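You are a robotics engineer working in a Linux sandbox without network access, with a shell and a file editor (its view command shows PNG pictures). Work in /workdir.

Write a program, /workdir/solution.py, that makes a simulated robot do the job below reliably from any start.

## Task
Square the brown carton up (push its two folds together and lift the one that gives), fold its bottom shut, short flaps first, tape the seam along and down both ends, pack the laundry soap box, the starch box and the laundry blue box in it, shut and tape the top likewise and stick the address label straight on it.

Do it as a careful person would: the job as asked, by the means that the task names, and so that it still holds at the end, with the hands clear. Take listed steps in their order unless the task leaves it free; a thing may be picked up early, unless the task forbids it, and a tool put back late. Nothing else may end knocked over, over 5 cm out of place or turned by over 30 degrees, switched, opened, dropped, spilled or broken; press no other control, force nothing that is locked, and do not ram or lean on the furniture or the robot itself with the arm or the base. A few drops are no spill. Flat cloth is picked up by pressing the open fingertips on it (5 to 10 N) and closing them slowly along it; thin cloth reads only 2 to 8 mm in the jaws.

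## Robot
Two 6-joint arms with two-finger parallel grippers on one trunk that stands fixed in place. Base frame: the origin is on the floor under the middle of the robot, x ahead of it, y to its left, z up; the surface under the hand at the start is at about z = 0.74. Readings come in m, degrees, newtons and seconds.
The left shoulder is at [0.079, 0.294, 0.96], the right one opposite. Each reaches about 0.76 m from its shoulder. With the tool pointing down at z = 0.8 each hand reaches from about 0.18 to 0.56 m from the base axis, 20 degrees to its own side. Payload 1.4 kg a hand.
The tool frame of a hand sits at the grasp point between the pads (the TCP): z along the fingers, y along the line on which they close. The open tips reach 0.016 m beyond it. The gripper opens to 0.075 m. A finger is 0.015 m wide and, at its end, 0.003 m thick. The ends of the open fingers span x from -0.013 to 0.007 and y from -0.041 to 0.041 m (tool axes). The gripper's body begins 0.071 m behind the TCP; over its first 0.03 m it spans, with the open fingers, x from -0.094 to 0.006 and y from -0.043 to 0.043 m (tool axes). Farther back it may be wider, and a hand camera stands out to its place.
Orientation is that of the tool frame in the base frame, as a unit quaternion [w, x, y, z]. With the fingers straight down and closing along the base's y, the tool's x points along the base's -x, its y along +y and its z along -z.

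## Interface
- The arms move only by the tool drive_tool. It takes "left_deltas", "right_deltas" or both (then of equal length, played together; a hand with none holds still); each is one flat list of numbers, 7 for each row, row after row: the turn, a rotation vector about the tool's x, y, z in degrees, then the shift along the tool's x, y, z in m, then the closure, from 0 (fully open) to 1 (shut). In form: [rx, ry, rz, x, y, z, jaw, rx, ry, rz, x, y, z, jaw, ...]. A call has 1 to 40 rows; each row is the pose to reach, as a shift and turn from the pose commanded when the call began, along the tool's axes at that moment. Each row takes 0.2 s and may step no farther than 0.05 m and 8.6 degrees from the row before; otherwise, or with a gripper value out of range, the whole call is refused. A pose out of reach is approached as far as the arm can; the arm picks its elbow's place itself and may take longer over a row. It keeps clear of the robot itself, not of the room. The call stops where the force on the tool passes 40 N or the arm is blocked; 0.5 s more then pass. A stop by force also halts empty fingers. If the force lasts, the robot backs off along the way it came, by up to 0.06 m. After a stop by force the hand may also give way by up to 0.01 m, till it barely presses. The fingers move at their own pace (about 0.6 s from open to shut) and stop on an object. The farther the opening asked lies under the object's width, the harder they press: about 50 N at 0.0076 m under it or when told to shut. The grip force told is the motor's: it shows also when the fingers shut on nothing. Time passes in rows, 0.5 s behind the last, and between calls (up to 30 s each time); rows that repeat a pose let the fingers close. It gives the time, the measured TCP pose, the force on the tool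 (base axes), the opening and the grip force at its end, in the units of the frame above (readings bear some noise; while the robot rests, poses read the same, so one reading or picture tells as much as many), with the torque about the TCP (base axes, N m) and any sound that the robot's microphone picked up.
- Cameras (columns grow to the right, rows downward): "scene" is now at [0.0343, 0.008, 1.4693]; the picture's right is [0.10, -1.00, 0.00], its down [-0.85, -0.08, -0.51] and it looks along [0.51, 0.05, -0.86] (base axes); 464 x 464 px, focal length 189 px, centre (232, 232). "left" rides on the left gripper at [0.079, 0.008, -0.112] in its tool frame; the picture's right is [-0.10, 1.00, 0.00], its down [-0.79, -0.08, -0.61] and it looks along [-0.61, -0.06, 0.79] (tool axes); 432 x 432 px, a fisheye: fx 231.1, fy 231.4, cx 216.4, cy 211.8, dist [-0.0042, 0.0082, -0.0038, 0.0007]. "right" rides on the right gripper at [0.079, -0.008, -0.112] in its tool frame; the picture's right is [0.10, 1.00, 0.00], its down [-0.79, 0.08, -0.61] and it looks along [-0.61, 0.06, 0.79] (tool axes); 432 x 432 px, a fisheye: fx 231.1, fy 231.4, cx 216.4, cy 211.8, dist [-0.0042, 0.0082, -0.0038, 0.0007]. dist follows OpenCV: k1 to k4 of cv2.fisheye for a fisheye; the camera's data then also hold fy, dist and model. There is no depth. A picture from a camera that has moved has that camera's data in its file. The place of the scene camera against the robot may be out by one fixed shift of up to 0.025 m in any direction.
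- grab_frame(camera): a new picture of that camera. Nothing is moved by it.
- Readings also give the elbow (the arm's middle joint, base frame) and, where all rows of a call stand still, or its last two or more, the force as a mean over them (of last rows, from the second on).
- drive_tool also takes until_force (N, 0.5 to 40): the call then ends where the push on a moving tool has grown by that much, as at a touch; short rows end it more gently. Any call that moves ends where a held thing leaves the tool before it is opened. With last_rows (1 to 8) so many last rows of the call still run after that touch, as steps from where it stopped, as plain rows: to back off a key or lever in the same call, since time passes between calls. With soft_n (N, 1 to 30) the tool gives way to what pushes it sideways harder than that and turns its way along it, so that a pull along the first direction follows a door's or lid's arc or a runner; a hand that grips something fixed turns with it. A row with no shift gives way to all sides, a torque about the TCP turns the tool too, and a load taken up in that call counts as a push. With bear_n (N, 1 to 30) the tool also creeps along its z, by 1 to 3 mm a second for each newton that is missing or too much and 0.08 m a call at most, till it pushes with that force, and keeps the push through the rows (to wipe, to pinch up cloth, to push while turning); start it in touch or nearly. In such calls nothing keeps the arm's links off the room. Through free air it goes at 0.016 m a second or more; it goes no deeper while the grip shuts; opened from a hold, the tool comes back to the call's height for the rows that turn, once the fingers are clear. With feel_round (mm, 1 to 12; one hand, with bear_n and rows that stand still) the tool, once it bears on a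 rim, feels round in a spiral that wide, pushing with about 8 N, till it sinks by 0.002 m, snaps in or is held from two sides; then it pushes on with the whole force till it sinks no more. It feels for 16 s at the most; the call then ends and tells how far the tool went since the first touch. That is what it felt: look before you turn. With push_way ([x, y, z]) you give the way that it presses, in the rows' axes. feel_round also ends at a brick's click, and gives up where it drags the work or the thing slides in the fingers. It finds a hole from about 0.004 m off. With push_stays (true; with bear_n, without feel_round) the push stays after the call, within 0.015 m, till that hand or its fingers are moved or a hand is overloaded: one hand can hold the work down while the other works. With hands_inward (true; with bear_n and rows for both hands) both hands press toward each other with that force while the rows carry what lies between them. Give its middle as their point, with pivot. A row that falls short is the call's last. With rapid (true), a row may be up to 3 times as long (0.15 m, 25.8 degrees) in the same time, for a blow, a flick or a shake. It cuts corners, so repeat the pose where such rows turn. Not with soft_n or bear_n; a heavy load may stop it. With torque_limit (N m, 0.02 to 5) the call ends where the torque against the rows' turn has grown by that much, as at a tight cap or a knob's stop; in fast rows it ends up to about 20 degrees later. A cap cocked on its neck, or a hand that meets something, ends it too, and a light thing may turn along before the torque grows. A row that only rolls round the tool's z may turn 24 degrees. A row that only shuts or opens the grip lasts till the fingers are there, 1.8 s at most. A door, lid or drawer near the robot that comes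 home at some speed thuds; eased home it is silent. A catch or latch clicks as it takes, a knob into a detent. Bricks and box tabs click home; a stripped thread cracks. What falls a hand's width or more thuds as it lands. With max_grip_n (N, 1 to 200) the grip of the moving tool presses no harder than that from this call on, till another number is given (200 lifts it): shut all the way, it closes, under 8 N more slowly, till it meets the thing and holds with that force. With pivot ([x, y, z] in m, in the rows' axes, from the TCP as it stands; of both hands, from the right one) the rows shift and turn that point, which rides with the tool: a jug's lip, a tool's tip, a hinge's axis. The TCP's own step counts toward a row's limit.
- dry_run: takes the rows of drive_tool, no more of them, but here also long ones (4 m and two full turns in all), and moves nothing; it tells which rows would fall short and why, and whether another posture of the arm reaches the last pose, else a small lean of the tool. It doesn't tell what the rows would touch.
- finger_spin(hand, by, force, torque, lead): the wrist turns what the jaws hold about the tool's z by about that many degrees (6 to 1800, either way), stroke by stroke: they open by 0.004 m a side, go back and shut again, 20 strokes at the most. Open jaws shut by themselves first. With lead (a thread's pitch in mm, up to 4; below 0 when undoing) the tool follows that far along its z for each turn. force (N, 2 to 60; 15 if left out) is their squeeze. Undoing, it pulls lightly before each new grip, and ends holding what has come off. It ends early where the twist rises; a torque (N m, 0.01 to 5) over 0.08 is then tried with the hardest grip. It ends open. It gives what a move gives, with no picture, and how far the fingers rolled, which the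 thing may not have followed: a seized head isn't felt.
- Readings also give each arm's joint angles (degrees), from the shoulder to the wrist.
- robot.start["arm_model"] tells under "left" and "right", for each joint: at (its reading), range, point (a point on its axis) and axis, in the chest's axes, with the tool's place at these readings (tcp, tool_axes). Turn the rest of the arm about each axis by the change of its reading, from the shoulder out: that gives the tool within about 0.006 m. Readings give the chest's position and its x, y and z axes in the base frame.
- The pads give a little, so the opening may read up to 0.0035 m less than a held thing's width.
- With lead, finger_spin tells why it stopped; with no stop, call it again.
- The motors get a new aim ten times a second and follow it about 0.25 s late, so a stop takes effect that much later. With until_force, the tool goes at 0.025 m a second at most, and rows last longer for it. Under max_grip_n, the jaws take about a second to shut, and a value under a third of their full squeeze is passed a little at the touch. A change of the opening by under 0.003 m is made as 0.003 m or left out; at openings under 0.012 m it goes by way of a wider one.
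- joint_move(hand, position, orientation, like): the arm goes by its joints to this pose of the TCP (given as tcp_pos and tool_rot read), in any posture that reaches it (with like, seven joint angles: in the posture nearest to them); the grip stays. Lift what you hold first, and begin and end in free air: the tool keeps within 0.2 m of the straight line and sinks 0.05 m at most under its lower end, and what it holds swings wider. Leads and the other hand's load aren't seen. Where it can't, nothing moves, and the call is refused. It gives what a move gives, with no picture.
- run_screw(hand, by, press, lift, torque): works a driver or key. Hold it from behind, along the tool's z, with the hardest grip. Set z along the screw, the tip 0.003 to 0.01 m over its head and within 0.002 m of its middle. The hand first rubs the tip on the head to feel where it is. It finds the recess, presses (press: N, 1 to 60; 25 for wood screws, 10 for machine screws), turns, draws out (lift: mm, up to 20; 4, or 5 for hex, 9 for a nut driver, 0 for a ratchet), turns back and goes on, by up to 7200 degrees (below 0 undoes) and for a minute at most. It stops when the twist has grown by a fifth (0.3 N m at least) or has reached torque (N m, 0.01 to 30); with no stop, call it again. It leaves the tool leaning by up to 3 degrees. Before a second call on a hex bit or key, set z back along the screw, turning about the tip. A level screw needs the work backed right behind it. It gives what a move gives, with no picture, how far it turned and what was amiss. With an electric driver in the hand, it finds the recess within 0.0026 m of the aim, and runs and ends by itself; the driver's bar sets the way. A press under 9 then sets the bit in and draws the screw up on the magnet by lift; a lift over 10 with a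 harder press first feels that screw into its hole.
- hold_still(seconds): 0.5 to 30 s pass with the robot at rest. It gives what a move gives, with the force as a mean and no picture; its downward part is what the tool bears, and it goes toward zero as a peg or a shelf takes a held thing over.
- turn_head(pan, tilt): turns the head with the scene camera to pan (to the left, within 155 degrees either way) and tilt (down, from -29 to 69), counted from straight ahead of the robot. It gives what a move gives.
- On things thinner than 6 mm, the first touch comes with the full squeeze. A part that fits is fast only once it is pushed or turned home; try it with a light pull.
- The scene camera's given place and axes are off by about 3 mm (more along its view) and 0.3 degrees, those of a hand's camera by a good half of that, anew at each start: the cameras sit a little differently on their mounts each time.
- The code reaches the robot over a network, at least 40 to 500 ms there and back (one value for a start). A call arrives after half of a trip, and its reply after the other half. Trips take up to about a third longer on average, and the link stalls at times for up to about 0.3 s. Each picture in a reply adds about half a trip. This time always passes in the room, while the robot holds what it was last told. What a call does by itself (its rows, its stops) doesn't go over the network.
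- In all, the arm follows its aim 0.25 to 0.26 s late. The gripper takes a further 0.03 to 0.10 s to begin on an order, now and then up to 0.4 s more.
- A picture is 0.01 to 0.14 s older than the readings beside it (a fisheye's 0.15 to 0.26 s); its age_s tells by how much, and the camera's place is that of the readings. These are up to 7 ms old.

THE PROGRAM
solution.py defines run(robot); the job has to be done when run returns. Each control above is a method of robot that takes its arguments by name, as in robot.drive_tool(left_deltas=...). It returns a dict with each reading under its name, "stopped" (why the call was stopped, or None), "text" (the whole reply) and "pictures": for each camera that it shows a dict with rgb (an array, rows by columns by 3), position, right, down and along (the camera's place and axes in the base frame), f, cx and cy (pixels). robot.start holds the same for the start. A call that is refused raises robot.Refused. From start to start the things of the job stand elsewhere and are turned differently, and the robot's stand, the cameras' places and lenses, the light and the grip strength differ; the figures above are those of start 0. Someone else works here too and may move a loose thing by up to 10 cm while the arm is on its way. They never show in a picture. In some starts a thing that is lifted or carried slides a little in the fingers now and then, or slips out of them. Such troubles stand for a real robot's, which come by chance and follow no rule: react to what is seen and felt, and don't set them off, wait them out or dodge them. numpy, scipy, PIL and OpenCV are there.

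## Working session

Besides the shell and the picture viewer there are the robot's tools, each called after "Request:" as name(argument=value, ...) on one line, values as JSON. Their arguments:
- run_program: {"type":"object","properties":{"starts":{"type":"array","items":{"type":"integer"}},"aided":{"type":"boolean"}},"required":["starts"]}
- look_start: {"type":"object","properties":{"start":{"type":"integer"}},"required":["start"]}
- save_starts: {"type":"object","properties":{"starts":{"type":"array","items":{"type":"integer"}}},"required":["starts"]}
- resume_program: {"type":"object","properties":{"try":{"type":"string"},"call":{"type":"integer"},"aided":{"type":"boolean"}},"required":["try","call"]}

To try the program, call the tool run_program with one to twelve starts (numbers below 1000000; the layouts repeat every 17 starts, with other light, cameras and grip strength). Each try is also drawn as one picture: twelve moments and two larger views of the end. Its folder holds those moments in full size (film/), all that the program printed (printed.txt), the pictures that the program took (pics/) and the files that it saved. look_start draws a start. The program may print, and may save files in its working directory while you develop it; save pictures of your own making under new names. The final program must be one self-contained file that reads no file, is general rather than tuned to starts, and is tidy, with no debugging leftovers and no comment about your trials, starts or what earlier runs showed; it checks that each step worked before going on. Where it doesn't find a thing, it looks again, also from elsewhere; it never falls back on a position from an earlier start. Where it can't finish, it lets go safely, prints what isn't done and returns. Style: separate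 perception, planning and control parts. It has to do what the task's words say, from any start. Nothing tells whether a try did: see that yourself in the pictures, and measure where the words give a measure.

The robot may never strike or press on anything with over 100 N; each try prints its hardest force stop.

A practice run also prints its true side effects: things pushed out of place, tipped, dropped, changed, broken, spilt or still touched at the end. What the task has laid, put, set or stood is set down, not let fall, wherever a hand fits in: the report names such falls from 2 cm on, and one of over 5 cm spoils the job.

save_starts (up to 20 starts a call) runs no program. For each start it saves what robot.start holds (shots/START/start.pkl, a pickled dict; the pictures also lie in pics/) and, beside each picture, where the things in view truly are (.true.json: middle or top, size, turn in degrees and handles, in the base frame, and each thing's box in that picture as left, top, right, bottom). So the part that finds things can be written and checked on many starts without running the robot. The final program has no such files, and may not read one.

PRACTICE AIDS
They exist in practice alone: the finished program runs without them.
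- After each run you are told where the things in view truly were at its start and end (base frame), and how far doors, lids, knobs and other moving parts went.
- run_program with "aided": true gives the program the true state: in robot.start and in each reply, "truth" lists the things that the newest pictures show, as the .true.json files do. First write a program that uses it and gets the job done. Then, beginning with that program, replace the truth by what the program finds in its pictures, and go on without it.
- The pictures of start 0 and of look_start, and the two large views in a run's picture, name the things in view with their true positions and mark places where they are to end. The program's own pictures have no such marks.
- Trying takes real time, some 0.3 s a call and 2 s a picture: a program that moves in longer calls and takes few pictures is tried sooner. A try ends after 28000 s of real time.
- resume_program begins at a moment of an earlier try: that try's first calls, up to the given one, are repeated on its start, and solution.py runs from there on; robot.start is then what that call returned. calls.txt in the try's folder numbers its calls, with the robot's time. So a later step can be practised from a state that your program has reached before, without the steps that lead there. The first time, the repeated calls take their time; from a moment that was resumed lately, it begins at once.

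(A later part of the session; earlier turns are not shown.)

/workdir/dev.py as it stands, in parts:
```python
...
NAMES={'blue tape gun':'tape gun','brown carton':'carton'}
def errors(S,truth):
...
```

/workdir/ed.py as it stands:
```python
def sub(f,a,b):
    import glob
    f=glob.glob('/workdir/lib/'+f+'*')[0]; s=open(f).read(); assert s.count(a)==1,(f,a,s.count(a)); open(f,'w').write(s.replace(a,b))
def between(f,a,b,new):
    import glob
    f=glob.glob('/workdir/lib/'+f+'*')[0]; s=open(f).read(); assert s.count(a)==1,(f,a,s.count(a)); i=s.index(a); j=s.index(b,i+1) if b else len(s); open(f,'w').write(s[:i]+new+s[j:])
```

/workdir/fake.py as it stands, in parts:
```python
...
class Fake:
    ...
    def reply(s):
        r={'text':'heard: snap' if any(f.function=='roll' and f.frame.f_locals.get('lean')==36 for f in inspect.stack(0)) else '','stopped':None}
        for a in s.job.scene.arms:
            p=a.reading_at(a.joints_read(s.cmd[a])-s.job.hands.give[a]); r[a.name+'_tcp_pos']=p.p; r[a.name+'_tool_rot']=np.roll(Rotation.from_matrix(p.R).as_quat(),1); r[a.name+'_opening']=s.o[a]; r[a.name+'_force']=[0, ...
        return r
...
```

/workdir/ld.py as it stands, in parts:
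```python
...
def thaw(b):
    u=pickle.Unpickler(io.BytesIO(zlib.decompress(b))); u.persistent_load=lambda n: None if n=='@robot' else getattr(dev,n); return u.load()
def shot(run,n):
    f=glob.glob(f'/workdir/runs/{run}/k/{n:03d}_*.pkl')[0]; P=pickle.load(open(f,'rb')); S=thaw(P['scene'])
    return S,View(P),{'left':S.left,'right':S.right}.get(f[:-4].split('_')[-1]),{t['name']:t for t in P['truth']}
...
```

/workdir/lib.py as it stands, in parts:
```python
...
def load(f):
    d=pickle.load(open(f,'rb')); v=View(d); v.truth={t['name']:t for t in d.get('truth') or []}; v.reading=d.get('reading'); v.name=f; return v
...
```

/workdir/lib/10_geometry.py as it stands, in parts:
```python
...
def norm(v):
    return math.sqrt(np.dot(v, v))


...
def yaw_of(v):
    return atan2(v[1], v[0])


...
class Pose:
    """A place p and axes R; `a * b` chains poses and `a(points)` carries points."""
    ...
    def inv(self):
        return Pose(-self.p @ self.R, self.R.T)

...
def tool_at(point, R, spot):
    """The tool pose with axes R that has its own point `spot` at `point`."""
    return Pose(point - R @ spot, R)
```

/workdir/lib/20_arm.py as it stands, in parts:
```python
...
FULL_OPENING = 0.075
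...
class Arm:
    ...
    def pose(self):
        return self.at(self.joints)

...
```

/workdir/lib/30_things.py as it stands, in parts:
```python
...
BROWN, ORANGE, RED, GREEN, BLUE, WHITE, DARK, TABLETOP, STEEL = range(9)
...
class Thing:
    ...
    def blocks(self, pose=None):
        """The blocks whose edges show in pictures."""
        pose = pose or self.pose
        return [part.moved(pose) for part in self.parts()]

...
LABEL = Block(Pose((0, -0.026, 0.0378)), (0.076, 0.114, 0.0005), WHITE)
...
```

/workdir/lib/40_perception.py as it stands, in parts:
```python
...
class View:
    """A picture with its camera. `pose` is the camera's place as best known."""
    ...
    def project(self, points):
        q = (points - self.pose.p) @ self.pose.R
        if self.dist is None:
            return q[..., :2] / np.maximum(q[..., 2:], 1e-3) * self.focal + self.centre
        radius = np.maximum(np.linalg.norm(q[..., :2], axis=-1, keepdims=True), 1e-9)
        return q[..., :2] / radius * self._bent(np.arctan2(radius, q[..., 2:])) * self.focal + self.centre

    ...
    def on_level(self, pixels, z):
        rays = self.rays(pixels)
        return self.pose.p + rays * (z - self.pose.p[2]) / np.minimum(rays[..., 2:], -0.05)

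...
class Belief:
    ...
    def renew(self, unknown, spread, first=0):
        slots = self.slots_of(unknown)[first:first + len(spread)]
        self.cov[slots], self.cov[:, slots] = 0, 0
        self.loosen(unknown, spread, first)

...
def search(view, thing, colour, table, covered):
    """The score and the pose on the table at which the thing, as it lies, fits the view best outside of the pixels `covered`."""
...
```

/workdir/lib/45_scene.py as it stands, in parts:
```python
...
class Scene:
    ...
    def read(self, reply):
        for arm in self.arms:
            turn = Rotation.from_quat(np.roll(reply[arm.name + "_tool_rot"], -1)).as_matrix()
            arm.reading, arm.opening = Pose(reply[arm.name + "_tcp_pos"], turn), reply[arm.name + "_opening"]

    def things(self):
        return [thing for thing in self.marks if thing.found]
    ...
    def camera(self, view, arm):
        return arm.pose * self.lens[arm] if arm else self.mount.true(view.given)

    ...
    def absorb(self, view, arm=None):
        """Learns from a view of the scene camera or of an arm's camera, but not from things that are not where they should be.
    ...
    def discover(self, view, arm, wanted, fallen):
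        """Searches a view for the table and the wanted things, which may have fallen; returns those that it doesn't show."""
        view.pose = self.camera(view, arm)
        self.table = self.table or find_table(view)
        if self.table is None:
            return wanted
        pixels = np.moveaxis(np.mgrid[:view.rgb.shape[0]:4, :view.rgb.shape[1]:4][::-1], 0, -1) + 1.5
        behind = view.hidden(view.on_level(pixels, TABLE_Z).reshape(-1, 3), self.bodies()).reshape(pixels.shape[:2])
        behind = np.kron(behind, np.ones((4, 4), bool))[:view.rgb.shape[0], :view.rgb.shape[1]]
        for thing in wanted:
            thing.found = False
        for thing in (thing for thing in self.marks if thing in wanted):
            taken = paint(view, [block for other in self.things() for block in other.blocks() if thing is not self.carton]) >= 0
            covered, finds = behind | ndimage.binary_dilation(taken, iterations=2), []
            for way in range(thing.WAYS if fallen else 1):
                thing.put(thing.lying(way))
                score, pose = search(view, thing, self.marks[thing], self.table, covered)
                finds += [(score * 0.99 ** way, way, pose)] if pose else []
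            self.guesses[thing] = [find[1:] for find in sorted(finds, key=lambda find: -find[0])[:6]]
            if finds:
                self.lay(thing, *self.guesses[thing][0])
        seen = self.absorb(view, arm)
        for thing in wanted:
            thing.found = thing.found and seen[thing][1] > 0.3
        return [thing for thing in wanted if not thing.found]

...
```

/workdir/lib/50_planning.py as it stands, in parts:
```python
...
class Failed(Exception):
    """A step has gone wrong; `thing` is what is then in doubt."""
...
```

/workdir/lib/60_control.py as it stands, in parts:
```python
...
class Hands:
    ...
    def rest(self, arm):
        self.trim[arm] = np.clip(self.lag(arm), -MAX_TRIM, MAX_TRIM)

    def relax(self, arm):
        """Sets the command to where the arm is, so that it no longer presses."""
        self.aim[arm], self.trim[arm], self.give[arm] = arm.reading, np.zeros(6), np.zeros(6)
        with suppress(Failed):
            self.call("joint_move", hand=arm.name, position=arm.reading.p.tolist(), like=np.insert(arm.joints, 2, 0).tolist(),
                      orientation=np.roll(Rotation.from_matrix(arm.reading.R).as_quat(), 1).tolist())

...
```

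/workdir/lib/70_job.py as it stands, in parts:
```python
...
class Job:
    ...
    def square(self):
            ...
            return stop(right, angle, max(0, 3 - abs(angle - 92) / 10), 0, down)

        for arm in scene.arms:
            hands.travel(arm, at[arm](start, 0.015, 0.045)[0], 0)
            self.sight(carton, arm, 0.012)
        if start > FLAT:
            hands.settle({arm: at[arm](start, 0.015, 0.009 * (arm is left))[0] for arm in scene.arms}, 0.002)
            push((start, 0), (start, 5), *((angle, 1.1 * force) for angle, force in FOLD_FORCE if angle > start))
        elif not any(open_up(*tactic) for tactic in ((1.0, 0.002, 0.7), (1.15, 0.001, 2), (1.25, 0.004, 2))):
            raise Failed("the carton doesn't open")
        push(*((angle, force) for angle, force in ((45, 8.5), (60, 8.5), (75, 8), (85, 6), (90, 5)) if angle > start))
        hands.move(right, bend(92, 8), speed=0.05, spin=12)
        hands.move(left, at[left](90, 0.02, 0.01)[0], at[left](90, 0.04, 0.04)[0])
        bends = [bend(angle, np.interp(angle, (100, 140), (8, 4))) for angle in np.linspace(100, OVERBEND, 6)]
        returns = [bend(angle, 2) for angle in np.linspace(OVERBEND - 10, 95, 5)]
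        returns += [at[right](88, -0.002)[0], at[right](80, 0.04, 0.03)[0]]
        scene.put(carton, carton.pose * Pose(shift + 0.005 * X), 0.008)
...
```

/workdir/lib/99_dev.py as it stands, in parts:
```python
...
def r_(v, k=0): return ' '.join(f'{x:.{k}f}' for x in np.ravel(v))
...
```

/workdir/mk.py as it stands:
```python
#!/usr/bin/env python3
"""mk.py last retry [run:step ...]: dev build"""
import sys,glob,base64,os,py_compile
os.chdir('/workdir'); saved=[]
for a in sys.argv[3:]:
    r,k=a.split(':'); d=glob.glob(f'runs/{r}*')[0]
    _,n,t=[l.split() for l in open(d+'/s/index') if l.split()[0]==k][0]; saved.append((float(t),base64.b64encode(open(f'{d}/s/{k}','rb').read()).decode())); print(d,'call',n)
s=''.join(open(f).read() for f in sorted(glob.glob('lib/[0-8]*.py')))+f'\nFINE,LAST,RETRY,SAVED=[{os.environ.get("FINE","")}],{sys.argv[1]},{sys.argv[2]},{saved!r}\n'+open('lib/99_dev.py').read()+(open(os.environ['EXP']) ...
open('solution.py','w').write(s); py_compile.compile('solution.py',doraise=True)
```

```bash
cd /workdir; sed -n 1,30p lib/40_perception.py; sed -n 270,340p lib/40_perception.py; grep -n "def label_feeder" -A16 lib/30_things.py; cat p2.py | head -50; ls shots | tr '\n' ' '
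```

```text
# ============================================================================
# Perception
# ============================================================================

def ramp(x, low, high):
    return np.clip((x - low) / (high - low), 0, 1)


def colour_shares(rgb):
    """How well each pixel fits each of the colours, judged against the table's green."""
    light = np.log(cv2.GaussianBlur(rgb, (0, 0), 0.7) + 6)
    red, blue, bright = light[..., 0] - light[..., 1], light[..., 2] - light[..., 1], light.max(axis=2)
    table = (red < -0.03) & (red > -0.3) & (blue < -0.1) & (blue > -0.4) & (bright > 4.3)
    usual = [np.median(x[table]) for x in (red, blue, bright)] if table.mean() > 0.02 else (-0.12, -0.21, 5.0)
    red, blue, bright = red - usual[0], blue - usual[1], bright - usual[2]
    grey = ramp(np.hypot(red - 0.15, blue - 0.13), 0.17, 0.1)
    shares = [ramp(red - 0.3 * blue, 0.26, 0.35) * ramp(blue + 0.15 * red, 0.03, -0.04),
              ramp(blue, -0.35, -0.55) * ramp(red, 0.25, 0.4),
              ramp(red, 0.3, 0.55) * ramp(blue + 0.15 * red, -0.04, 0.04),
              ramp(red, -0.02, -0.12) * ramp(blue, -0.02, -0.09),
              ramp(blue - 0.5 * red, 0.15, 0.35) * ramp(blue, 0.12, 0.25),
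              np.maximum(grey * ramp(bright, -0.25, 0.0), ramp(bright, 0.15, 0.3) * ramp(red + blue, 0.03, 0.1) * ramp(red, 0.35, 0.25)),
              ramp(bright, -0.25, -0.55) * ramp(np.hypot(red - 0.1, blue - 0.2), 0.26, 0.18),
              ramp(np.abs(red), 0.09, 0.05) * ramp(np.abs(blue), 0.11, 0.06) * ramp(np.abs(bright + 0.1), 0.55, 0.35)]
    return np.array([*shares, 0.75 * ramp(red, 0.06, 0.12) * (1 - np.max([0.6 * shares[BROWN], shares[ORANGE], shares[BLUE]], axis=0))], np.float32)


class View:
        return {thing: (int(rim.sum()), float(matched[rim].sum() / max(rim.sum(), 1))) for thing, rim in zip(things, rims)}


def find_table(view):
    """The table top as a block, or None."""
    green = cv2.morphologyEx(np.uint8(view.shares[TABLETOP] > 0.5), cv2.MORPH_OPEN, np.ones((5, 5)))
    labels, count = ndimage.label(green)
    sizes = np.bincount(labels.ravel())[1:]
    if count == 0 or sizes.max() < 3000:
        return None
    pixels = np.argwhere(np.isin(labels, 1 + np.flatnonzero(sizes > 0.2 * sizes.max())))[:, ::-1]
    middle, size, yaw = cv2.minAreaRect(np.float32(view.on_level(pixels, TABLE_Z)[:, :2]))
    return Block(Pose((*middle, TABLE_Z - 0.05), rot(Z, yaw)), (size[0] - 0.012, size[1] - 0.012, 0.1), TABLETOP)


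def paint(view, blocks):
    """The colour that the blocks give each pixel of a view without a fisheye, or -1."""
    canvas = np.full(view.rgb.shape[:2], -1, np.int16)
    for block in blocks:
        cv2.fillConvexPoly(canvas, cv2.convexHull(np.int32(view.project(block.corners()) * 16)), block.colour, shift=4)
    return canvas


def search(view, thing, colour, table, covered):
    """The score and the pose on the table at which the thing, as it lies, fits the view best outside of the pixels `covered`."""
    pixels = np.moveaxis(np.mgrid[:view.rgb.shape[0], :view.rgb.shape[1]][::-1], 0, -1)
    level = np.mean([block.pose.p[2] for block in thing.blocks()])
    on_table = np.all(np.abs(table.pose.inv()(view.on_level(pixels, level))[..., :2]) < table.size[:2] / 2 + 0.03, axis=-1)
    labels, count = ndimage.label(cv2.morphologyEx(np.uint8((view.shares[colour] > 0.5) & on_table & ~covered), cv2.MORPH_CLOSE, np.ones((5, 5))))
    sizes = np.bincount(labels.ravel())[1:]
    evidence = np.pad((view.shares - 0.3 * (1 + view.shares[TABLETOP])) * ~covered, ((0, 0), (20, 20), (20, 20))).astype(np.float32)
    best, best_score, start = None, 0.0, thing.pose
    key = start.inv()(np.mean([block.pose.p for block in thing.blocks() if block.colour == colour], axis=0))
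    for blob in np.argsort(-sizes)[:3]:
        seed = view.on_level(pixels[labels == blob + 1].mean(axis=0), start(key)[2])
        for yaw in np.arange(-thing.symmetry / 2, thing.symmetry / 2, 10):
            pose = tool_at(seed, rot(Z, yaw) @ start.R, key)
            canvas = paint(view, thing.blocks(pose))
            left, top, width, height = cv2.boundingRect(np.uint8(canvas >= 0))
            patch = canvas[top:top + height, left:left + width]
            if width == 0:
                continue
            fit = sum(cv2.matchTemplate(evidence[c, top:top + height + 40, left:left + width + 40], np.float32(patch == c), cv2.TM_CCORR)
                      for c in np.unique(patch[patch >= 0]))
            _, score, _, shift = cv2.minMaxLoc(fit)
            if score > max(best_score, 0.04 * np.sum(patch >= 0)):
                best, best_score = tool_at(view.on_level(view.project(seed) + shift - 20, seed[2]), pose.R, key), score
    return best_score, best


def taped_share(view, seam, side):
    """How much of the upper part of an end wall, in line with the seam, is yellower than the card beside it."""
    def tints(across):
        points = seam(np.array(list(product((side * (LENGTH / 2 + CARD),), across, np.linspace(-0.03, -0.009, 8)))))
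        colours = sample(view.rgb, view.project(points)) + 6
        return np.log(colours[:, 0] / colours[:, 2])

    return float(np.mean(tints(np.linspace(-0.008, 0.008, 5)) > np.median(tints((-0.058, -0.048, 0.048, 0.058))) + 0.11))


def white_patch(view, plane, size):
    """The area of the largest white patch on an oblong in the x, y plane of a frame, and by how much it is askew there."""
    step = 0.001
    grid = np.moveaxis(np.mgrid[-size[0] / 2:size[0] / 2:step, -size[1] / 2:size[1] / 2:step, :1], 0, -1)[:, :, 0]
    pixels = view.project(plane(grid))
    white = (sample(view.shares[WHITE], pixels) > 0.5) & view.shows(pixels)
    patches, count = ndimage.label(ndimage.binary_opening(ndimage.binary_fill_holes(ndimage.binary_closing(white, iterations=2)), iterations=2))
    if count == 0:
        return 0.0, 0.0
    cells = np.argwhere(patches == 1 + np.argmax(np.bincount(patches.ravel())[1:]))
    return len(cells) * step ** 2, wrap(cv2.minAreaRect(np.float32(cells))[2], 90)
169:def label_feeder():
170-    return Thing("label feeder", [Block(Pose((0, 0.004, -0.001)), (0.118, 0.107, 0.073)), LABEL], 0.0375, 360)
171-
172-
173-def leaflet():
174-    return Thing("leaflet", [Block(Pose(R=rot(X, -30)), (0.422, 0.001, 0.302), WHITE)], 0.135, 360)
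175-
176-
177-LENGTH, WIDTH, HEIGHT = 0.200, 0.140, 0.096   # between the creases
178-CARD, FLAP = 0.004, 0.072
179-BOTTOM, TOP = -1, 1
180-LEFT, BACK, RIGHT, FRONT = range(4)
181-SHORT_WALLS, LONG_WALLS = (LEFT, RIGHT), (BACK, FRONT)
182-FLAPS = list(product((BOTTOM, TOP), range(4)))
183-FLAT = 2   # the angle of the flat carton
184-SQUARE = 6   # index of the angle by which the carton is opened; the flaps' angles follow it
185-
from dev import *
class Shaped(Thing):
    def __init__(s,base,f,v): s.f=f; Thing.__init__(s,base.name,None,base.height,base.symmetry); s.values=np.r_[np.zeros(6),v]
    def parts(s): return s.f(s.values[6:])
def leaf(v):
    a,b=vec(0,v[0],v[1]),vec(0,v[2],v[3]); return [Block(Pose((a+b)/2,frame(b-a,X)),(v[4],0.001,norm(b-a)),WHITE)]
def gun(v): return [Block(Pose((v[0],v[1],v[2]),rot(Z,v[3])),v[4:7],BLUE),*disc(v[7:10],v[10],v[11],ORANGE,8),*disc(v[7:10],v[12],v[11]+0.001,BLUE,6),Block(Pose(ROLLER),(0.02,0.02,0.054))]
def feed(v): return [Block(Pose((0,v[0],v[1]/2-0.0375)),(v[2],v[3],v[1])),Block(Pose((0,v[4],v[5])),(0.076,0.114,0.0005),WHITE)]
V={'l':vec(-0.0965,-0.1325,0.045,0.1325,0.42),'g':vec(-0.092,-0.018,0,0,0.12,0.02,0.034,0.033,0.009,0.001,0.053,0.048,0.038),'f':vec(0,0.072,0.12,0.11,-0.026,0.0378)}
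SP={'l':np.full(5,0.004),'g':np.r_[[0.003]*3,2,[0.003]*9],'f':np.full(6,0.003)}
g0,f0,l0=tape_gun,label_feeder,leaflet
import dev; dev.tape_gun=lambda:Shaped(g0(),gun,V['g']); dev.label_feeder=lambda:Shaped(f0(),feed,V['f']); dev.leaflet=lambda:Shaped(l0(),leaf,V['l'])
for it in range(3):
  R={k:[] for k in V}
  for s in (0,2,3,4,5,7,8,9,10):
    fs=sorted(glob.glob(f'runs/060_start{s}/k/*.pkl')); P=[pickle.load(open(f,'rb')) for f in fs]
    S=Scene(dict(P[1]['reading'],pictures={'left':P[1],'right':P[2]}))
    truth={NAMES.get(t['name'],t['name']):t for p in P for t in p['truth']}
    S.read(P[0]['reading']); S.discover(View(P[0]),list(S.marks))
    S.belief.cov[:]=0
    for u in (S.mount,*S.arms): S.belief.renew(u,u.SPREAD)
    for th in S.marks:
        t=truth[th.name]
        if th is S.carton: S.put(th,th.pose.shifted((t['centre']-(th.pose*th.wall(FRONT)[0]).p)*[1,1,0]),0.001)
        else: S.put(th,Pose((*t['centre'][:2],TABLE_Z+th.height),rot(Z,t['yaw'])),0.0006)
    T={'l':S.leaflet,'g':S.gun,'f':S.feeder}
    for i,(f,p) in enumerate(zip(fs,P)):
        if i==1:
            for k in T: S.belief.renew(T[k],SP[k],6)
        S.read(p['reading']); S.absorb(View(p),{'left':S.left,'right':S.right}.get(f[:-4].split('_')[-1]))
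    for k in T: R[k].append(T[k].values[6:])
  for k in V: V[k]=np.median(R[k],0); print(k,(V[k]*1000).round(1),(np.std(R[k],0)*1000).round(1))
0 1 10 11 12 13 14 15 16 2 3 4 5 6 7 8 9 
```

```bash
cd /workdir; cat ld.py; cat dev.py; cat > t4.py <<'E'
from ld import *; from dev import *
import sys
S,view,arm,truth=shot('094_start25',4)
print(S.table.pose.p,yaw_of(S.table.pose.x),S.table.size)
print({k:(np.round(v['centre'],3),v['yaw']) for k,v in truth.items()} if isinstance(truth,dict) else truth)
view.pose=S.camera(view,None)
th=S.feeder; print(th.pose.p)
cv2.imwrite('v/m.png',np.hstack([cv2.resize(view.rgb[...,::-1].astype(np.uint8),None,fx=1.4,fy=1.4)]+[cv2.resize(cv2.cvtColor(np.uint8(255*view.shares[c]),cv2.COLOR_GRAY2BGR),None,fx=1.4,fy=1.4) for c in (WHITE,DARK)]))
E
python3 t4.py
```

```text
from dev import *
import dev, io, zlib
class SPY:
    say=staticmethod(print); roller=staticmethod(lambda *a:0)
dev.SPY=SPY
def thaw(b):
    u=pickle.Unpickler(io.BytesIO(zlib.decompress(b))); u.persistent_load=lambda n: None if n=='@robot' else getattr(dev,n); return u.load()
def shot(run,n):
    f=glob.glob(f'/workdir/runs/{run}/k/{n:03d}_*.pkl')[0]; P=pickle.load(open(f,'rb')); S=thaw(P['scene'])
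    return S,View(P),{'left':S.left,'right':S.right}.get(f[:-4].split('_')[-1]),{t['name']:t for t in P['truth']}
def state(run,k): return thaw(open(f'/workdir/runs/{run}/s/{k}','rb').read())[2]
import glob,pickle,time,sys,os,json
for f in sorted(glob.glob('/workdir/lib/[0-8]*.py')): exec(compile(open(f).read(),f,'exec'))
np.set_printoptions(precision=3,suppress=True,linewidth=200)
def overlay(view,s=2):
    im=cv2.resize(np.uint8(view.rgb),None,fx=s,fy=s,interpolation=cv2.INTER_CUBIC); o=getattr(view,'outline',None)
    if o is not None:
        px=view.project(o.points([t.blocks() for t in o.things]))
        for p,m,b in zip(px,view.matched,o.border):
            cv2.circle(im,tuple(int(v*16) for v in (p+0.5)*s-0.5),16,((0,255,255) if b else (255,255,0)) if m>0.5 else (255,0,0) if b else (255,0,255),-1,cv2.LINE_AA,4)
    return im
def save(name,rgb): cv2.imwrite('/workdir/v/'+name+'.png',np.ascontiguousarray(rgb[...,::-1]))
def grid(ims,cols):
    H=max(i.shape[0] for i in ims);W=max(i.shape[1] for i in ims)
    ims=[np.pad(i,((0,H-i.shape[0]),(0,W-i.shape[1]),(0,0))) for i in ims]
    while len(ims)%cols: ims.append(ims[0]*0)
    return np.vstack([np.hstack(ims[i:i+cols]) for i in range(0,len(ims),cols)])
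NAMES={'blue tape gun':'tape gun','brown carton':'carton'}
def errors(S,truth):
    out={}
    for t in truth:
        for th in S.things():
            if th.name==NAMES.get(t['name'],t['name']):
                p=th.pose*th.wall(FRONT)[0] if th is S.carton else th.pose
                out[th.name]=np.r_[(p.p-t['centre'])*1000,wrap(yaw_of(p.x)-t['yaw'],th.symmetry)]
    return out
[ 0.622 -0.202  0.69 ] 0.011061216704547405 [0.707 1.379 0.1  ]Traceback (most recent call last):
  File "/workdir/t4.py", line 5, in <module>
    print({k:(np.round(v['centre'],3),v['yaw']) for k,v in truth.items()} if isinstance(truth,dict) else truth)
                       ~^^^^^^^^^^
KeyError: 'centre'
```

```bash
cd /workdir; cat > t4.py <<'E'
from ld import *; from dev import *
import sys
S,view,arm,truth=shot('094_start25',4)
print(S.table.pose.p,yaw_of(S.table.pose.x),S.table.size)
print({k:(np.round(v.get('centre',0),3),v.get('yaw')) for k,v in truth.items()})
view.pose=S.camera(view,None)
th=S.feeder; print(th.pose.p)
cv2.imwrite('v/m.png',np.hstack([cv2.resize(view.rgb[100:400,:300,::-1].astype(np.uint8),None,fx=1.5,fy=1.5)]+[cv2.resize(cv2.cvtColor(np.uint8(255*view.shares[c][100:400,:300]),cv2.COLOR_GRAY2BGR),None,fx=1.5,fy=1.5) for c in (WHITE,DARK)]))
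E
python3 t4.py
```

```text
[ 0.622 -0.202  0.69 ] 0.011061216704547405 [0.707 1.379 0.1  ]
{'brown carton': (array([ 0.44 , -0.169,  0.742]), -70.0), 'laundry soap box': (array([0.411, 0.012, 0.755]), -26.0), 'brown carton inside': (np.int64(0), -70.0), 'starch box': (array([0.353, 0.116, 0.758]), 15.0), 'laundry blue box': (array([0.467, 0.197, 0.757]), -88.0), 'address label': (array([0.598, 0.075, 0.815]), -120.0), 'brown carton back bottom flap': (array([ 0.409, -0.329,  0.751]), None)}
[0.182 0.393 0.777]
```

View /workdir/v/m.png

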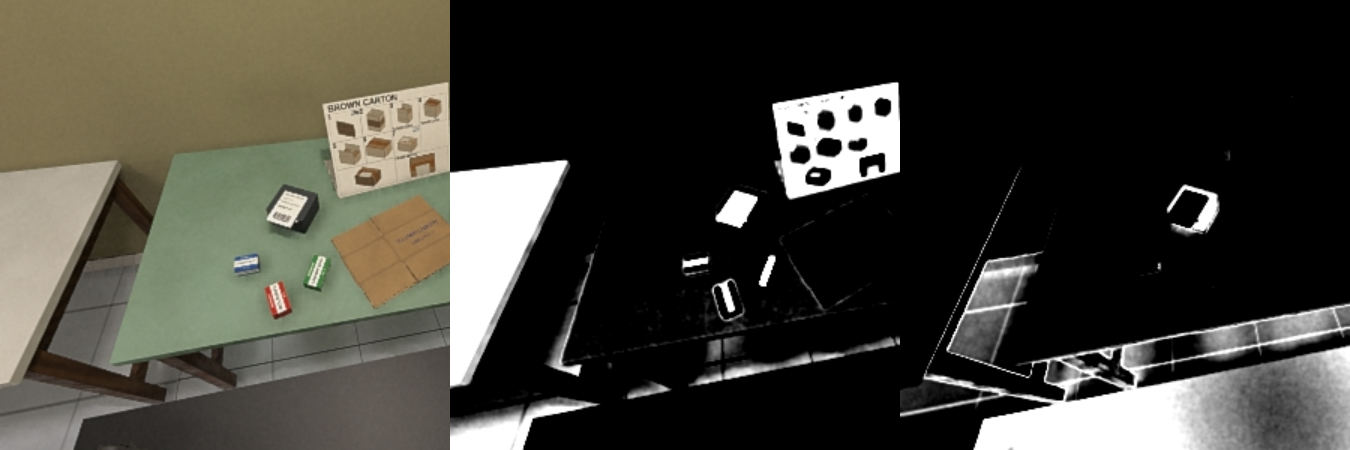

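```bash
cd /workdir; cat > e_.py <<'E'
from ed import *
sub('40','''    level = np.mean([block.pose.p[2] for block in thing.blocks()])
    on_table = np.all(np.abs(table.pose.inv()(view.on_level(pixels, level))[..., :2]) < table.size[:2] / 2 + 0.03, axis=-1)
    labels, count = ndimage.label(cv2.morphologyEx(np.uint8((view.shares[colour] > 0.5) & on_table & ~covered), cv2.MORPH_CLOSE, np.ones((5, 5))))
''','''    shown = over(table, view.on_level(pixels, np.mean([block.pose.p[2] for block in thing.blocks()])), 0.03) & ~covered
    labels, count = ndimage.label(cv2.morphologyEx(np.uint8((view.shares[colour] > 0.5) & shown), cv2.MORPH_CLOSE, np.ones((5, 5))))
''')
sub('40','''    for blob in np.argsort(-sizes)[:3]:''','''    for blob in np.argsort(-sizes)[:5]:''')
sub('40','''            if score > max(best_score, 0.04 * np.sum(patch >= 0)):
                best, best_score = tool_at(view.on_level(view.project(seed) + shift - 20, seed[2]), pose.R, key), score
''','''            pose = tool_at(view.on_level(view.project(seed) + shift - 20, seed[2]), pose.R, key)
            if score > max(best_score, 0.04 * np.sum(patch >= 0)) and over(table, pose.p):
                best, best_score = pose, score
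''')
sub('40','''def paint(view, blocks):''','''def over(table, points, margin=0.0):
    return np.all(np.abs(table.pose.inv()(points)[..., :2]) < table.size[:2] / 2 + margin, axis=-1)


def paint(view, blocks):''')
sub('70','((1.0, 0.002, 0.7), (1.15, 0.001, 2), (1.25, 0.004, 2))','((1.0, 0.002, 0), (1.15, 0.001, 2), (1.25, 0.004, 2))')
E
python3 e_.py; cat > t5.py <<'E'
from ld import *; from dev import *
import sys
from multiprocessing import Pool
def f(d):
    run=os.path.basename(d)
    fs=sorted(glob.glob(d+'/k/00[0-6]_scene.pkl'))
    if not fs: return ''
    P=pickle.load(open(fs[0],'rb'))
    try: S0=thaw(P['scene'])
    except Exception as e: return ''
    truth={NAMES.get(t['name'],t['name']):t for t in P['truth']}
    S=S0; S.table=None
    for th in S.marks: th.found=False
    S.mount.values[:]=0; S.belief.renew(S.mount,S.mount.SPREAD); S.gun.way=0
    t=time.time(); v=View(P); miss=S.discover(v,None,list(S.marks),False); t=time.time()-t
    seen=S.absorb(v)
    e=errors(S,P['truth']) if all('centre' in t for t in P['truth']) else errors(S,[t for t in P['truth'] if 'centre' in t])
    lab=[t for t in P['truth'] if t['name']=='address label']
    if lab and S.feeder.found: e['label']=np.r_[((S.feeder.pose*LABEL.pose).p-lab[0]['centre'])*1000,0]
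    bad={k:np.round(x).astype(int).tolist() for k,x in e.items() if np.abs(x[:2]).max()>25 or abs(x[3])>8}
    return f"{run} {t:.1f}s miss={[m.name for m in miss]} minshare={min((round(s[1],2),k.name[:9]) for k,s in seen.items())} tab={S.table.size[:2].round(2)} {bad or ''}"
ds=sorted(d for r in sys.argv[1:] for d in glob.glob(f'runs/{r}_start*'))
with Pool(4) as p:
    for l in p.map(f,ds):
        if l: print(l)
E
nproc; OMP_NUM_THREADS=1 python3 t5.py 091 092 093 094
```

```text
2
091_start15 3.1s miss=[] minshare=(0.76, 'tape gun') tab=[0.72 1.39] 
091_start16 1.8s miss=[] minshare=(0.68, 'tape gun') tab=[1.4  0.72] 
091_start4 3.0s miss=[] minshare=(0.71, 'tape gun') tab=[0.72 1.39] 
091_start5 2.2s miss=[] minshare=(0.68, 'tape gun') tab=[0.71 1.38] 
093_start16 2.2s miss=[] minshare=(0.68, 'tape gun') tab=[0.72 1.4 ] 
093_start17 2.6s miss=[] minshare=(0.74, 'tape gun') tab=[0.71 1.39] 
093_start18 2.3s miss=[] minshare=(0.72, 'tape gun') tab=[0.71 1.39] 
093_start19 2.6s miss=[] minshare=(0.58, 'laundry s') tab=[0.72 1.39] 
093_start20 2.3s miss=[] minshare=(0.65, 'tape gun') tab=[0.72 1.4 ] 
093_start23 2.5s miss=[] minshare=(0.7, 'starch bo') tab=[1.39 0.71] 
093_start24 2.6s miss=[] minshare=(0.66, 'starch bo') tab=[0.7  1.38] 
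093_start28 2.6s miss=[] minshare=(0.68, 'starch bo') tab=[1.38 0.71] 
094_start16 2.0s miss=[] minshare=(0.69, 'tape gun') tab=[1.4  0.72] 
094_start18 2.9s miss=[] minshare=(0.72, 'tape gun') tab=[0.71 1.39] 
094_start19 2.5s miss=[] minshare=(0.63, 'laundry s') tab=[0.72 1.38] 
094_start23 2.6s miss=[] minshare=(0.7, 'tape gun') tab=[1.38 0.71] 
094_start25 1.9s miss=[] minshare=(0.68, 'tape gun') tab=[0.71 1.38] 
094_start26 2.1s miss=[] minshare=(0.64, 'starch bo') tab=[0.71 1.39] 
094_start27 1.3s miss=[] minshare=(0.72, 'tape gun') tab=[1.39 0.71] 
094_start30 1.9s miss=[] minshare=(0.72, 'tape gun') tab=[0.71 1.39] 
```

```bash
cd /workdir; cat > e_.py <<'E'
from ed import *
sub('45','seen[thing][1] > 0.3\n','seen[thing][1] > (0.3 if fallen else 0.42)\n')
E
python3 e_.py; cat lib/60_control.py; (OMP_NUM_THREADS=1 timeout 500 python3 fake.py 0 3 5 8 2>&1 | tail -30)
```

```text
# ============================================================================
# Control
# ============================================================================

ROW_TIME, MAX_ROWS = 0.2, 40
FULL_GRIP = 200
MAX_SAG = 21.5   # degrees by which a hand may be held back before the robot takes the arm to be blocked
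MAX_TRIM, MAX_LAG = vec(0.8, 1.2, 1.2, 4, 3, 3), vec(1.2, 1.8, 1.8, 4, 3.5, 3.5)
Stop = namedtuple("Stop", "pose opening loads", defaults=(None, ()))


class Hands:
    """Takes the hands through true poses, allowing for their soft joints, and takes the pictures."""

    def __init__(self, robot, scene):
        self.robot, self.scene = robot, scene
        self.aim = {arm: arm.reading for arm in scene.arms}   # the commanded pose
        self.jaw = {arm: arm.opening for arm in scene.arms}
        self.trim = {arm: np.zeros(6) for arm in scene.arms}   # by how much the joints come to rest short of the command
        self.give = {arm: np.zeros(6) for arm in scene.arms}   # the part of the command that bears loads
        self.heard = ""

    def call(self, name, **arguments):
        try:
            reply = getattr(self.robot, name)(**arguments)
        except self.robot.Refused as refusal:
            raise Failed(f"{name} was refused: {refusal}") from refusal
        if "left_tcp_pos" in reply:
            self.scene.read(reply)
        self.heard = " ".join(re.findall(r"heard: (.*)", reply["text"]))
        return reply

    def picture(self, arm=None):
        camera = arm.name if arm else "scene"
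        return View(self.call("grab_frame", camera=camera)["pictures"][camera])

    def look(self, arm=None):
        return self.scene.absorb(self.picture(arm), arm)

    def wait(self, seconds):
        self.call("hold_still", seconds=seconds)

    def play(self, rows, **options):
        """Plays rows {arm: [(commanded pose, opening), ...]}, and keeps track of where the command has got to."""
        while any(rows.values()):
            deltas, count = {}, min(MAX_ROWS, *map(len, rows.values()))
            for arm, steps in rows.items():
                back = self.aim[arm].inv()
                table = [(*rotvec(back.R @ pose.R), *back(pose.p), np.clip(1 - opening / FULL_OPENING, 0, 1)) for pose, opening in steps[:count]]
                deltas[arm.name + "_deltas"] = np.round(table, 5).ravel().tolist()
            reply = self.call("drive_tool", **deltas, **options)
            shorts = re.findall(r"(left|right) hand out of reach.*?row (\d+).*?short by ([\d.]+) m and ([\d.]+) deg", reply["text"])
            count = min([count, *map(int, re.findall(r"stopped in row (\d+)", reply["text"])), *(int(short[1]) for short in shorts)])
            shorts = {name: vec(float(shift), float(turn)) for name, _, shift, turn in shorts}
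            for arm, steps in rows.items():
                before, (asked, self.jaw[arm]) = steps[count - 2][0] if count > 1 else self.aim[arm], steps[count - 1]
                self.aim[arm] = asked.toward(before, min(1.0, np.max(shorts.get(arm.name, 0) / np.maximum(asked.gap(before), (1e-4, 1)))))
            if reply["stopped"]:
                touched = "as much as was asked" in reply["stopped"]
                for arm in rows if touched else self.scene.arms:
                    self.aim[arm], self.trim[arm], self.give[arm] = arm.reading, np.zeros(6), np.zeros(6)
                if touched:
                    return
                dropped = [thing for arm in rows for thing in self.scene.held_by(arm) if "left the tool" in reply["text"]]
                for arm in rows:
                    arm.barred += [arm.joints] * (not dropped and f"{arm.name} hand" in reply["stopped"])
                raise Failed(f"a move was {reply['stopped']}", *dropped[:1])
            for arm in rows:
                if np.any(np.greater(shorts.get(arm.name, 0), (0.008, 4))):
                    arm.barred.append(arm.joints)
                    raise Failed(f"the {arm.name} hand could not get to where it was to go")
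            rows = {arm: steps[count:] for arm, steps in rows.items()}

    def command(self, arm, stop):
        """The joints to command for a stop."""
        joints = arm.solve(arm.eased(stop.pose))[0]
        weights = [(thing.weight * Z, stop.pose(thing.local.p)) for thing in self.scene.held_by(arm)]
        give = arm.give(joints, [*stop.loads, *weights])
        self.give[arm] = give * MAX_SAG / max(abs(give[1:4].sum()), MAX_SAG)
        return np.clip(joints + self.give[arm] + self.trim[arm], JOINT_LOW + 0.5, JOINT_HIGH - 0.5)

    def follow(self, paths, speed=0.08, spin=30.0, **options):
        """Moves hands together along {arm: [pose or Stop, ...]}, in straight pieces."""
        rows = {arm: [(self.aim[arm], self.jaw[arm])] for arm in paths}
        for stops in zip(*paths.values()):
            stops = {arm: stop if isinstance(stop, Stop) else Stop(stop) for arm, stop in zip(paths, stops)}
            goals = {arm: arm.reading_at(self.command(arm, stop)) for arm, stop in stops.items()}
            shift, turn = np.max([rows[arm][-1][0].gap(goals[arm]) for arm in paths], axis=0)
            count = max(1, math.ceil(max(shift / speed, turn / spin) / ROW_TIME))
            for arm, stop in stops.items():
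                pose, opening = rows[arm][-1]
                change = 0.0 if stop.opening is None else stop.opening - opening
                rows[arm] += [(pose.toward(goals[arm], t), opening + t * change) for t in np.arange(1, count + 1) / count]
        self.play({arm: steps[1:] + steps[-1:] for arm, steps in rows.items()}, **options)

    def move(self, arm, *stops, **options):
        self.follow({arm: stops}, **options)

    def touch(self, arm, pose):
        """Creeps toward a pose till the hand meets something."""
        self.move(arm, pose, speed=0.006, until_force=8)

    def grip(self, arm, opening, force=FULL_GRIP):
        self.play({arm: [(self.aim[arm], opening)]}, max_grip_n=force)

    def lag(self, arm):
        """In free air: by how much the joints are short of the command."""
        return arm.joints_read(self.aim[arm]) - arm.joints - self.give[arm]

    def rest(self, arm):
        self.trim[arm] = np.clip(self.lag(arm), -MAX_TRIM, MAX_TRIM)

    def relax(self, arm):
        """Sets the command to where the arm is, so that it no longer presses."""
        self.aim[arm], self.trim[arm], self.give[arm] = arm.reading, np.zeros(6), np.zeros(6)
        with suppress(Failed):
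            self.call("joint_move", hand=arm.name, position=arm.reading.p.tolist(), like=np.insert(arm.joints, 2, 0).tolist(),
                      orientation=np.roll(Rotation.from_matrix(arm.reading.R).as_quat(), 1).tolist())

    def anchor(self, arm):
        """In free air: if the arm lags more than its joints can trail, the command is not where it was thought to be, and is set anew."""
        astray = np.any(np.abs(self.lag(arm)) > MAX_LAG)
        if astray:
            SPY.say('resync', arm.name, np.round(self.lag(arm), 1))  # DEV
            self.relax(arm)
        return astray

    def settle(self, poses, tolerance=0.0015):
        """In free air: brings the hands' fingertips to {arm: pose} exactly."""
        for _ in range(3):
            for arm in poses:
                self.rest(arm)
            paths = {arm: [pose] for arm, pose in poses.items() if norm(arm.pose(TIP) - pose(TIP)) > tolerance}
            if not paths:
                return
            self.follow(paths)

    def travel(self, arm, pose, opening=None):
        """Takes a hand to a pose through free air."""
        self.anchor(arm)
        self.fly(arm, pose, opening)
        if self.anchor(arm):
            self.fly(arm, pose, opening)

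    def fly(self, arm, pose, opening):
        opening = self.jaw[arm] if opening is None else opening
        loads = [carried(thing.local, thing.balls()) for thing in self.scene.held_by(arm)]
        hand = np.vstack([hand_balls(arm.opening), *(loads or [hand_balls(opening)])])
        room = Room.of(self.scene, arm)
        goal, margin = arm.solve(arm.eased(pose))

        def gap_at(joints):
            return room.gap(arm.balls(joints, hand))

        way = margin > 0 and gap_at(goal) > -0.012 and find_way([arm.joints, *escapes(arm, arm.pose)], [goal, *escapes(arm, pose)], gap_at)
        if not way:
            raise Failed(f"the {arm.name} hand finds no clear way")
        postures = np.vstack([way[0], *(joint_line(a, b, 2.0)[1:] for a, b in zip(way, way[1:]))])
        postures += np.linspace(arm.joints_read(self.aim[arm]) - way[0], self.command(arm, Stop(pose)) - goal, len(postures))
        poses = [arm.reading_at(joints) for joints in postures]
        elapsed = np.cumsum([0] + [max(np.divide(a.gap(b), (0.16 if loads else 0.23, 40))) + 1e-6 for a, b in zip(poses, poses[1:])])
        progress = np.linspace(0, 1, 2 + int(elapsed[-1] / ROW_TIME))[1:]
        postures = np.column_stack([np.interp(progress * elapsed[-1], elapsed, column) for column in postures.T])
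        rows = [(arm.reading_at(joints), self.jaw[arm] + t * (opening - self.jaw[arm])) for joints, t in zip(postures, progress)]
        self.play({arm: rows + rows[-1:]})
        self.rest(arm)
0 sim 1118 calls 348 real 31 
3 sim 1125 calls 348 real 32 
5 sim 1163 calls 358 real 49 
8 sim 1148 calls 358 real 31 
```

```bash
cd /workdir; cat > e_.py <<'E'
from ed import *
sub('45','''            arm.reading, arm.opening = Pose(reply[arm.name + "_tcp_pos"], turn), reply[arm.name + "_opening"]
''','''            arm.reading, arm.opening = Pose(reply[arm.name + "_tcp_pos"], turn), reply[arm.name + "_opening"]
            arm.force = norm(reply[arm.name + "_force"])
''')
sub('60','''            for arm in poses:
                self.rest(arm)
            paths''','''            for arm in poses:
                if arm.force > 24:
                    self.relax(arm)
                    raise Failed(f"something is in the way of the {arm.name} hand")
                self.rest(arm)
            paths''')
E
python3 - <<'E'
import re,glob,numpy as np
for d in sorted(glob.glob('/workdir/runs/09[34]_start*')):
    step=None;out=[]
    for l in open(d+'/log.txt'):
        m=re.search(r'===== (\d+)',l)
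        if m: step=m.group(1)
        if ' drive ' in l:
            for s,a,b,c in re.findall(r'([LR])\[\S+ \S+ \S+ F (\S+) (\S+) (\S+) ',l):
                f=np.linalg.norm([float(a),float(b),float(c)])
                if f>17 and step!='2': out.append(f'{step}:{l.split()[0]}{s}{f:.0f}')
    print(d[-10:],' '.join(out))
E
grep -n "force" lib/20_arm.py | head; grep -n "_force" fake.py lib/99_dev.py | cut -c1-200
```

```text
93_start16 6:93R27 6:124R20 7:151L24 7:237L25
93_start17 6:94R22 7:119L25 15:382R18 16:406L24 16:440L18
93_start18 
93_start19 6:113R17 6:116R22 7:140L25 7:174L17 16:430L24 16:434L25 16:461L25 16:496L24 16:528L24
93_start20 7:118L26 7:152L18 16:398L25 16:432L20
93_start23 
93_start24 6:94R19 7:119L24 7:240L24 15:493R18 15:496R20 16:520L24 16:555L20
93_start28 6:94R18 7:120L25 7:154L18 15:381R19 16:406L23 16:440L20
94_start16 6:103R17 7:128L30
94_start18 6:122R18 6:125R19 7:150L21 15:401R17 16:429L22 16:463L17
94_start19 6:114R19 7:139L21 7:173L18 15:392R19 16:421L21
94_start23 7:146L20 16:405L21
94_start25 1:19L26 1:20L36 1:21L34 1:22L37 6:169R18 6:172R22 7:197L21 15:458R20 15:461R22 16:485L21
94_start26 
94_start27 
94_start30 6:99R19 7:125L21 15:377R19 15:380R17 16:405L21
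128:        """How far the command must lie beyond the joints for the soft arm to exert the loads (force, point)."""
134:        return [sum(axis @ cross(point - pivot, force) for force, point in loads) for axis, pivot in zip(axes, pivots)] / JOINT_STIFFNESS
fake.py:14:            p=a.reading_at(a.joints_read(s.cmd[a])-s.job.hands.give[a]); r[a.name+'_tcp_pos']=p.p; r[a.name+'_tool_rot']=np.roll(Rotation.from_matrix(p.R).as_quat(),1); r[a.name+'_opening']
lib/99_dev.py:30:                if h + '_deltas' in kw: line += f" {h[0].upper()}[{r_(rep[h + '_tcp_pos'], 3)} F {r_(rep[h + '_force'])} o{rep[h + '_opening'] * 1000:.1f}]"
```

```bash
cd /workdir; python3 e_.py; sed -i "s/r\[a.name+'_tcp_pos'\]=p.p;/r[a.name+'_force']=np.zeros(3); r[a.name+'_tcp_pos']=p.p;/" fake.py; sed -n 1,40p lib/20_arm.py | grep -n "self\.\|def " | head -20; grep -n "class Arm" -A22 lib/20_arm.py; OMP_NUM_THREADS=1 timeout 500 python3 fake.py 1 2>&1 | tail -5
```

```text
16:def hand_balls(opening):
29:def carried(pose, balls):
39:    def __init__(self, name):
40:        self.name = name
33:class Arm:
34-    """An arm's kinematics. `values` tells how it truly stands against its readings: base, joints and tool."""
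35-
36-    SPREAD = vec(0.012, 0.006, 0.006, *[0.8] * 3, 0.7, 0.8, 0.8, 2.5, 1.8, 2.2, *[0.002] * 3, *[0.5] * 3)
37-    DRIFT = vec(*[0.0005] * 3, *[0.0] * 3, 0.1, 0.15, 0.15, 0.5, 0.4, 0.4, *[0.0005] * 3, *[0.1] * 3)
38-
39-    def __init__(self, name):
40-        self.name = name
41-        self.side = 1.0 if name == "left" else -1.0
42-        self.mount = vec(0.06, 0.3 * self.side, 0.96)
43-        self.reading = Pose()
44-        self.opening = FULL_OPENING
45-        self.barred = []   # postures in which it has been stopped in the present step
46-        self.set(np.zeros(len(self.SPREAD)))
47-
48-    def set(self, values):
49-        self.values = values
50-        self.base = nudge(values[:6]).shifted(self.mount)
51-        self.offsets = values[6:12]
52-        self.tool = nudge(values[12:])
53-        self.base_inv, self.tool_inv = self.base.inv(), self.tool.inv()
54-
55-    def _solve(self, pose):
The label covers 100% of its size on the carton and is 0.0 degrees off straight.
1 sim 1130 calls 351 real 46 
```

```bash
cd /workdir; sed -i 's/        self.opening = FULL_OPENING\n//' lib/20_arm.py; cat > e_.py <<'E'
from ed import *
sub('20','''        self.opening = FULL_OPENING
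        self.barred''','''        self.opening, self.force = FULL_OPENING, 0.0
        self.barred''')
E
python3 e_.py; ./mk.py 30 1
```

```text
(no output)
```

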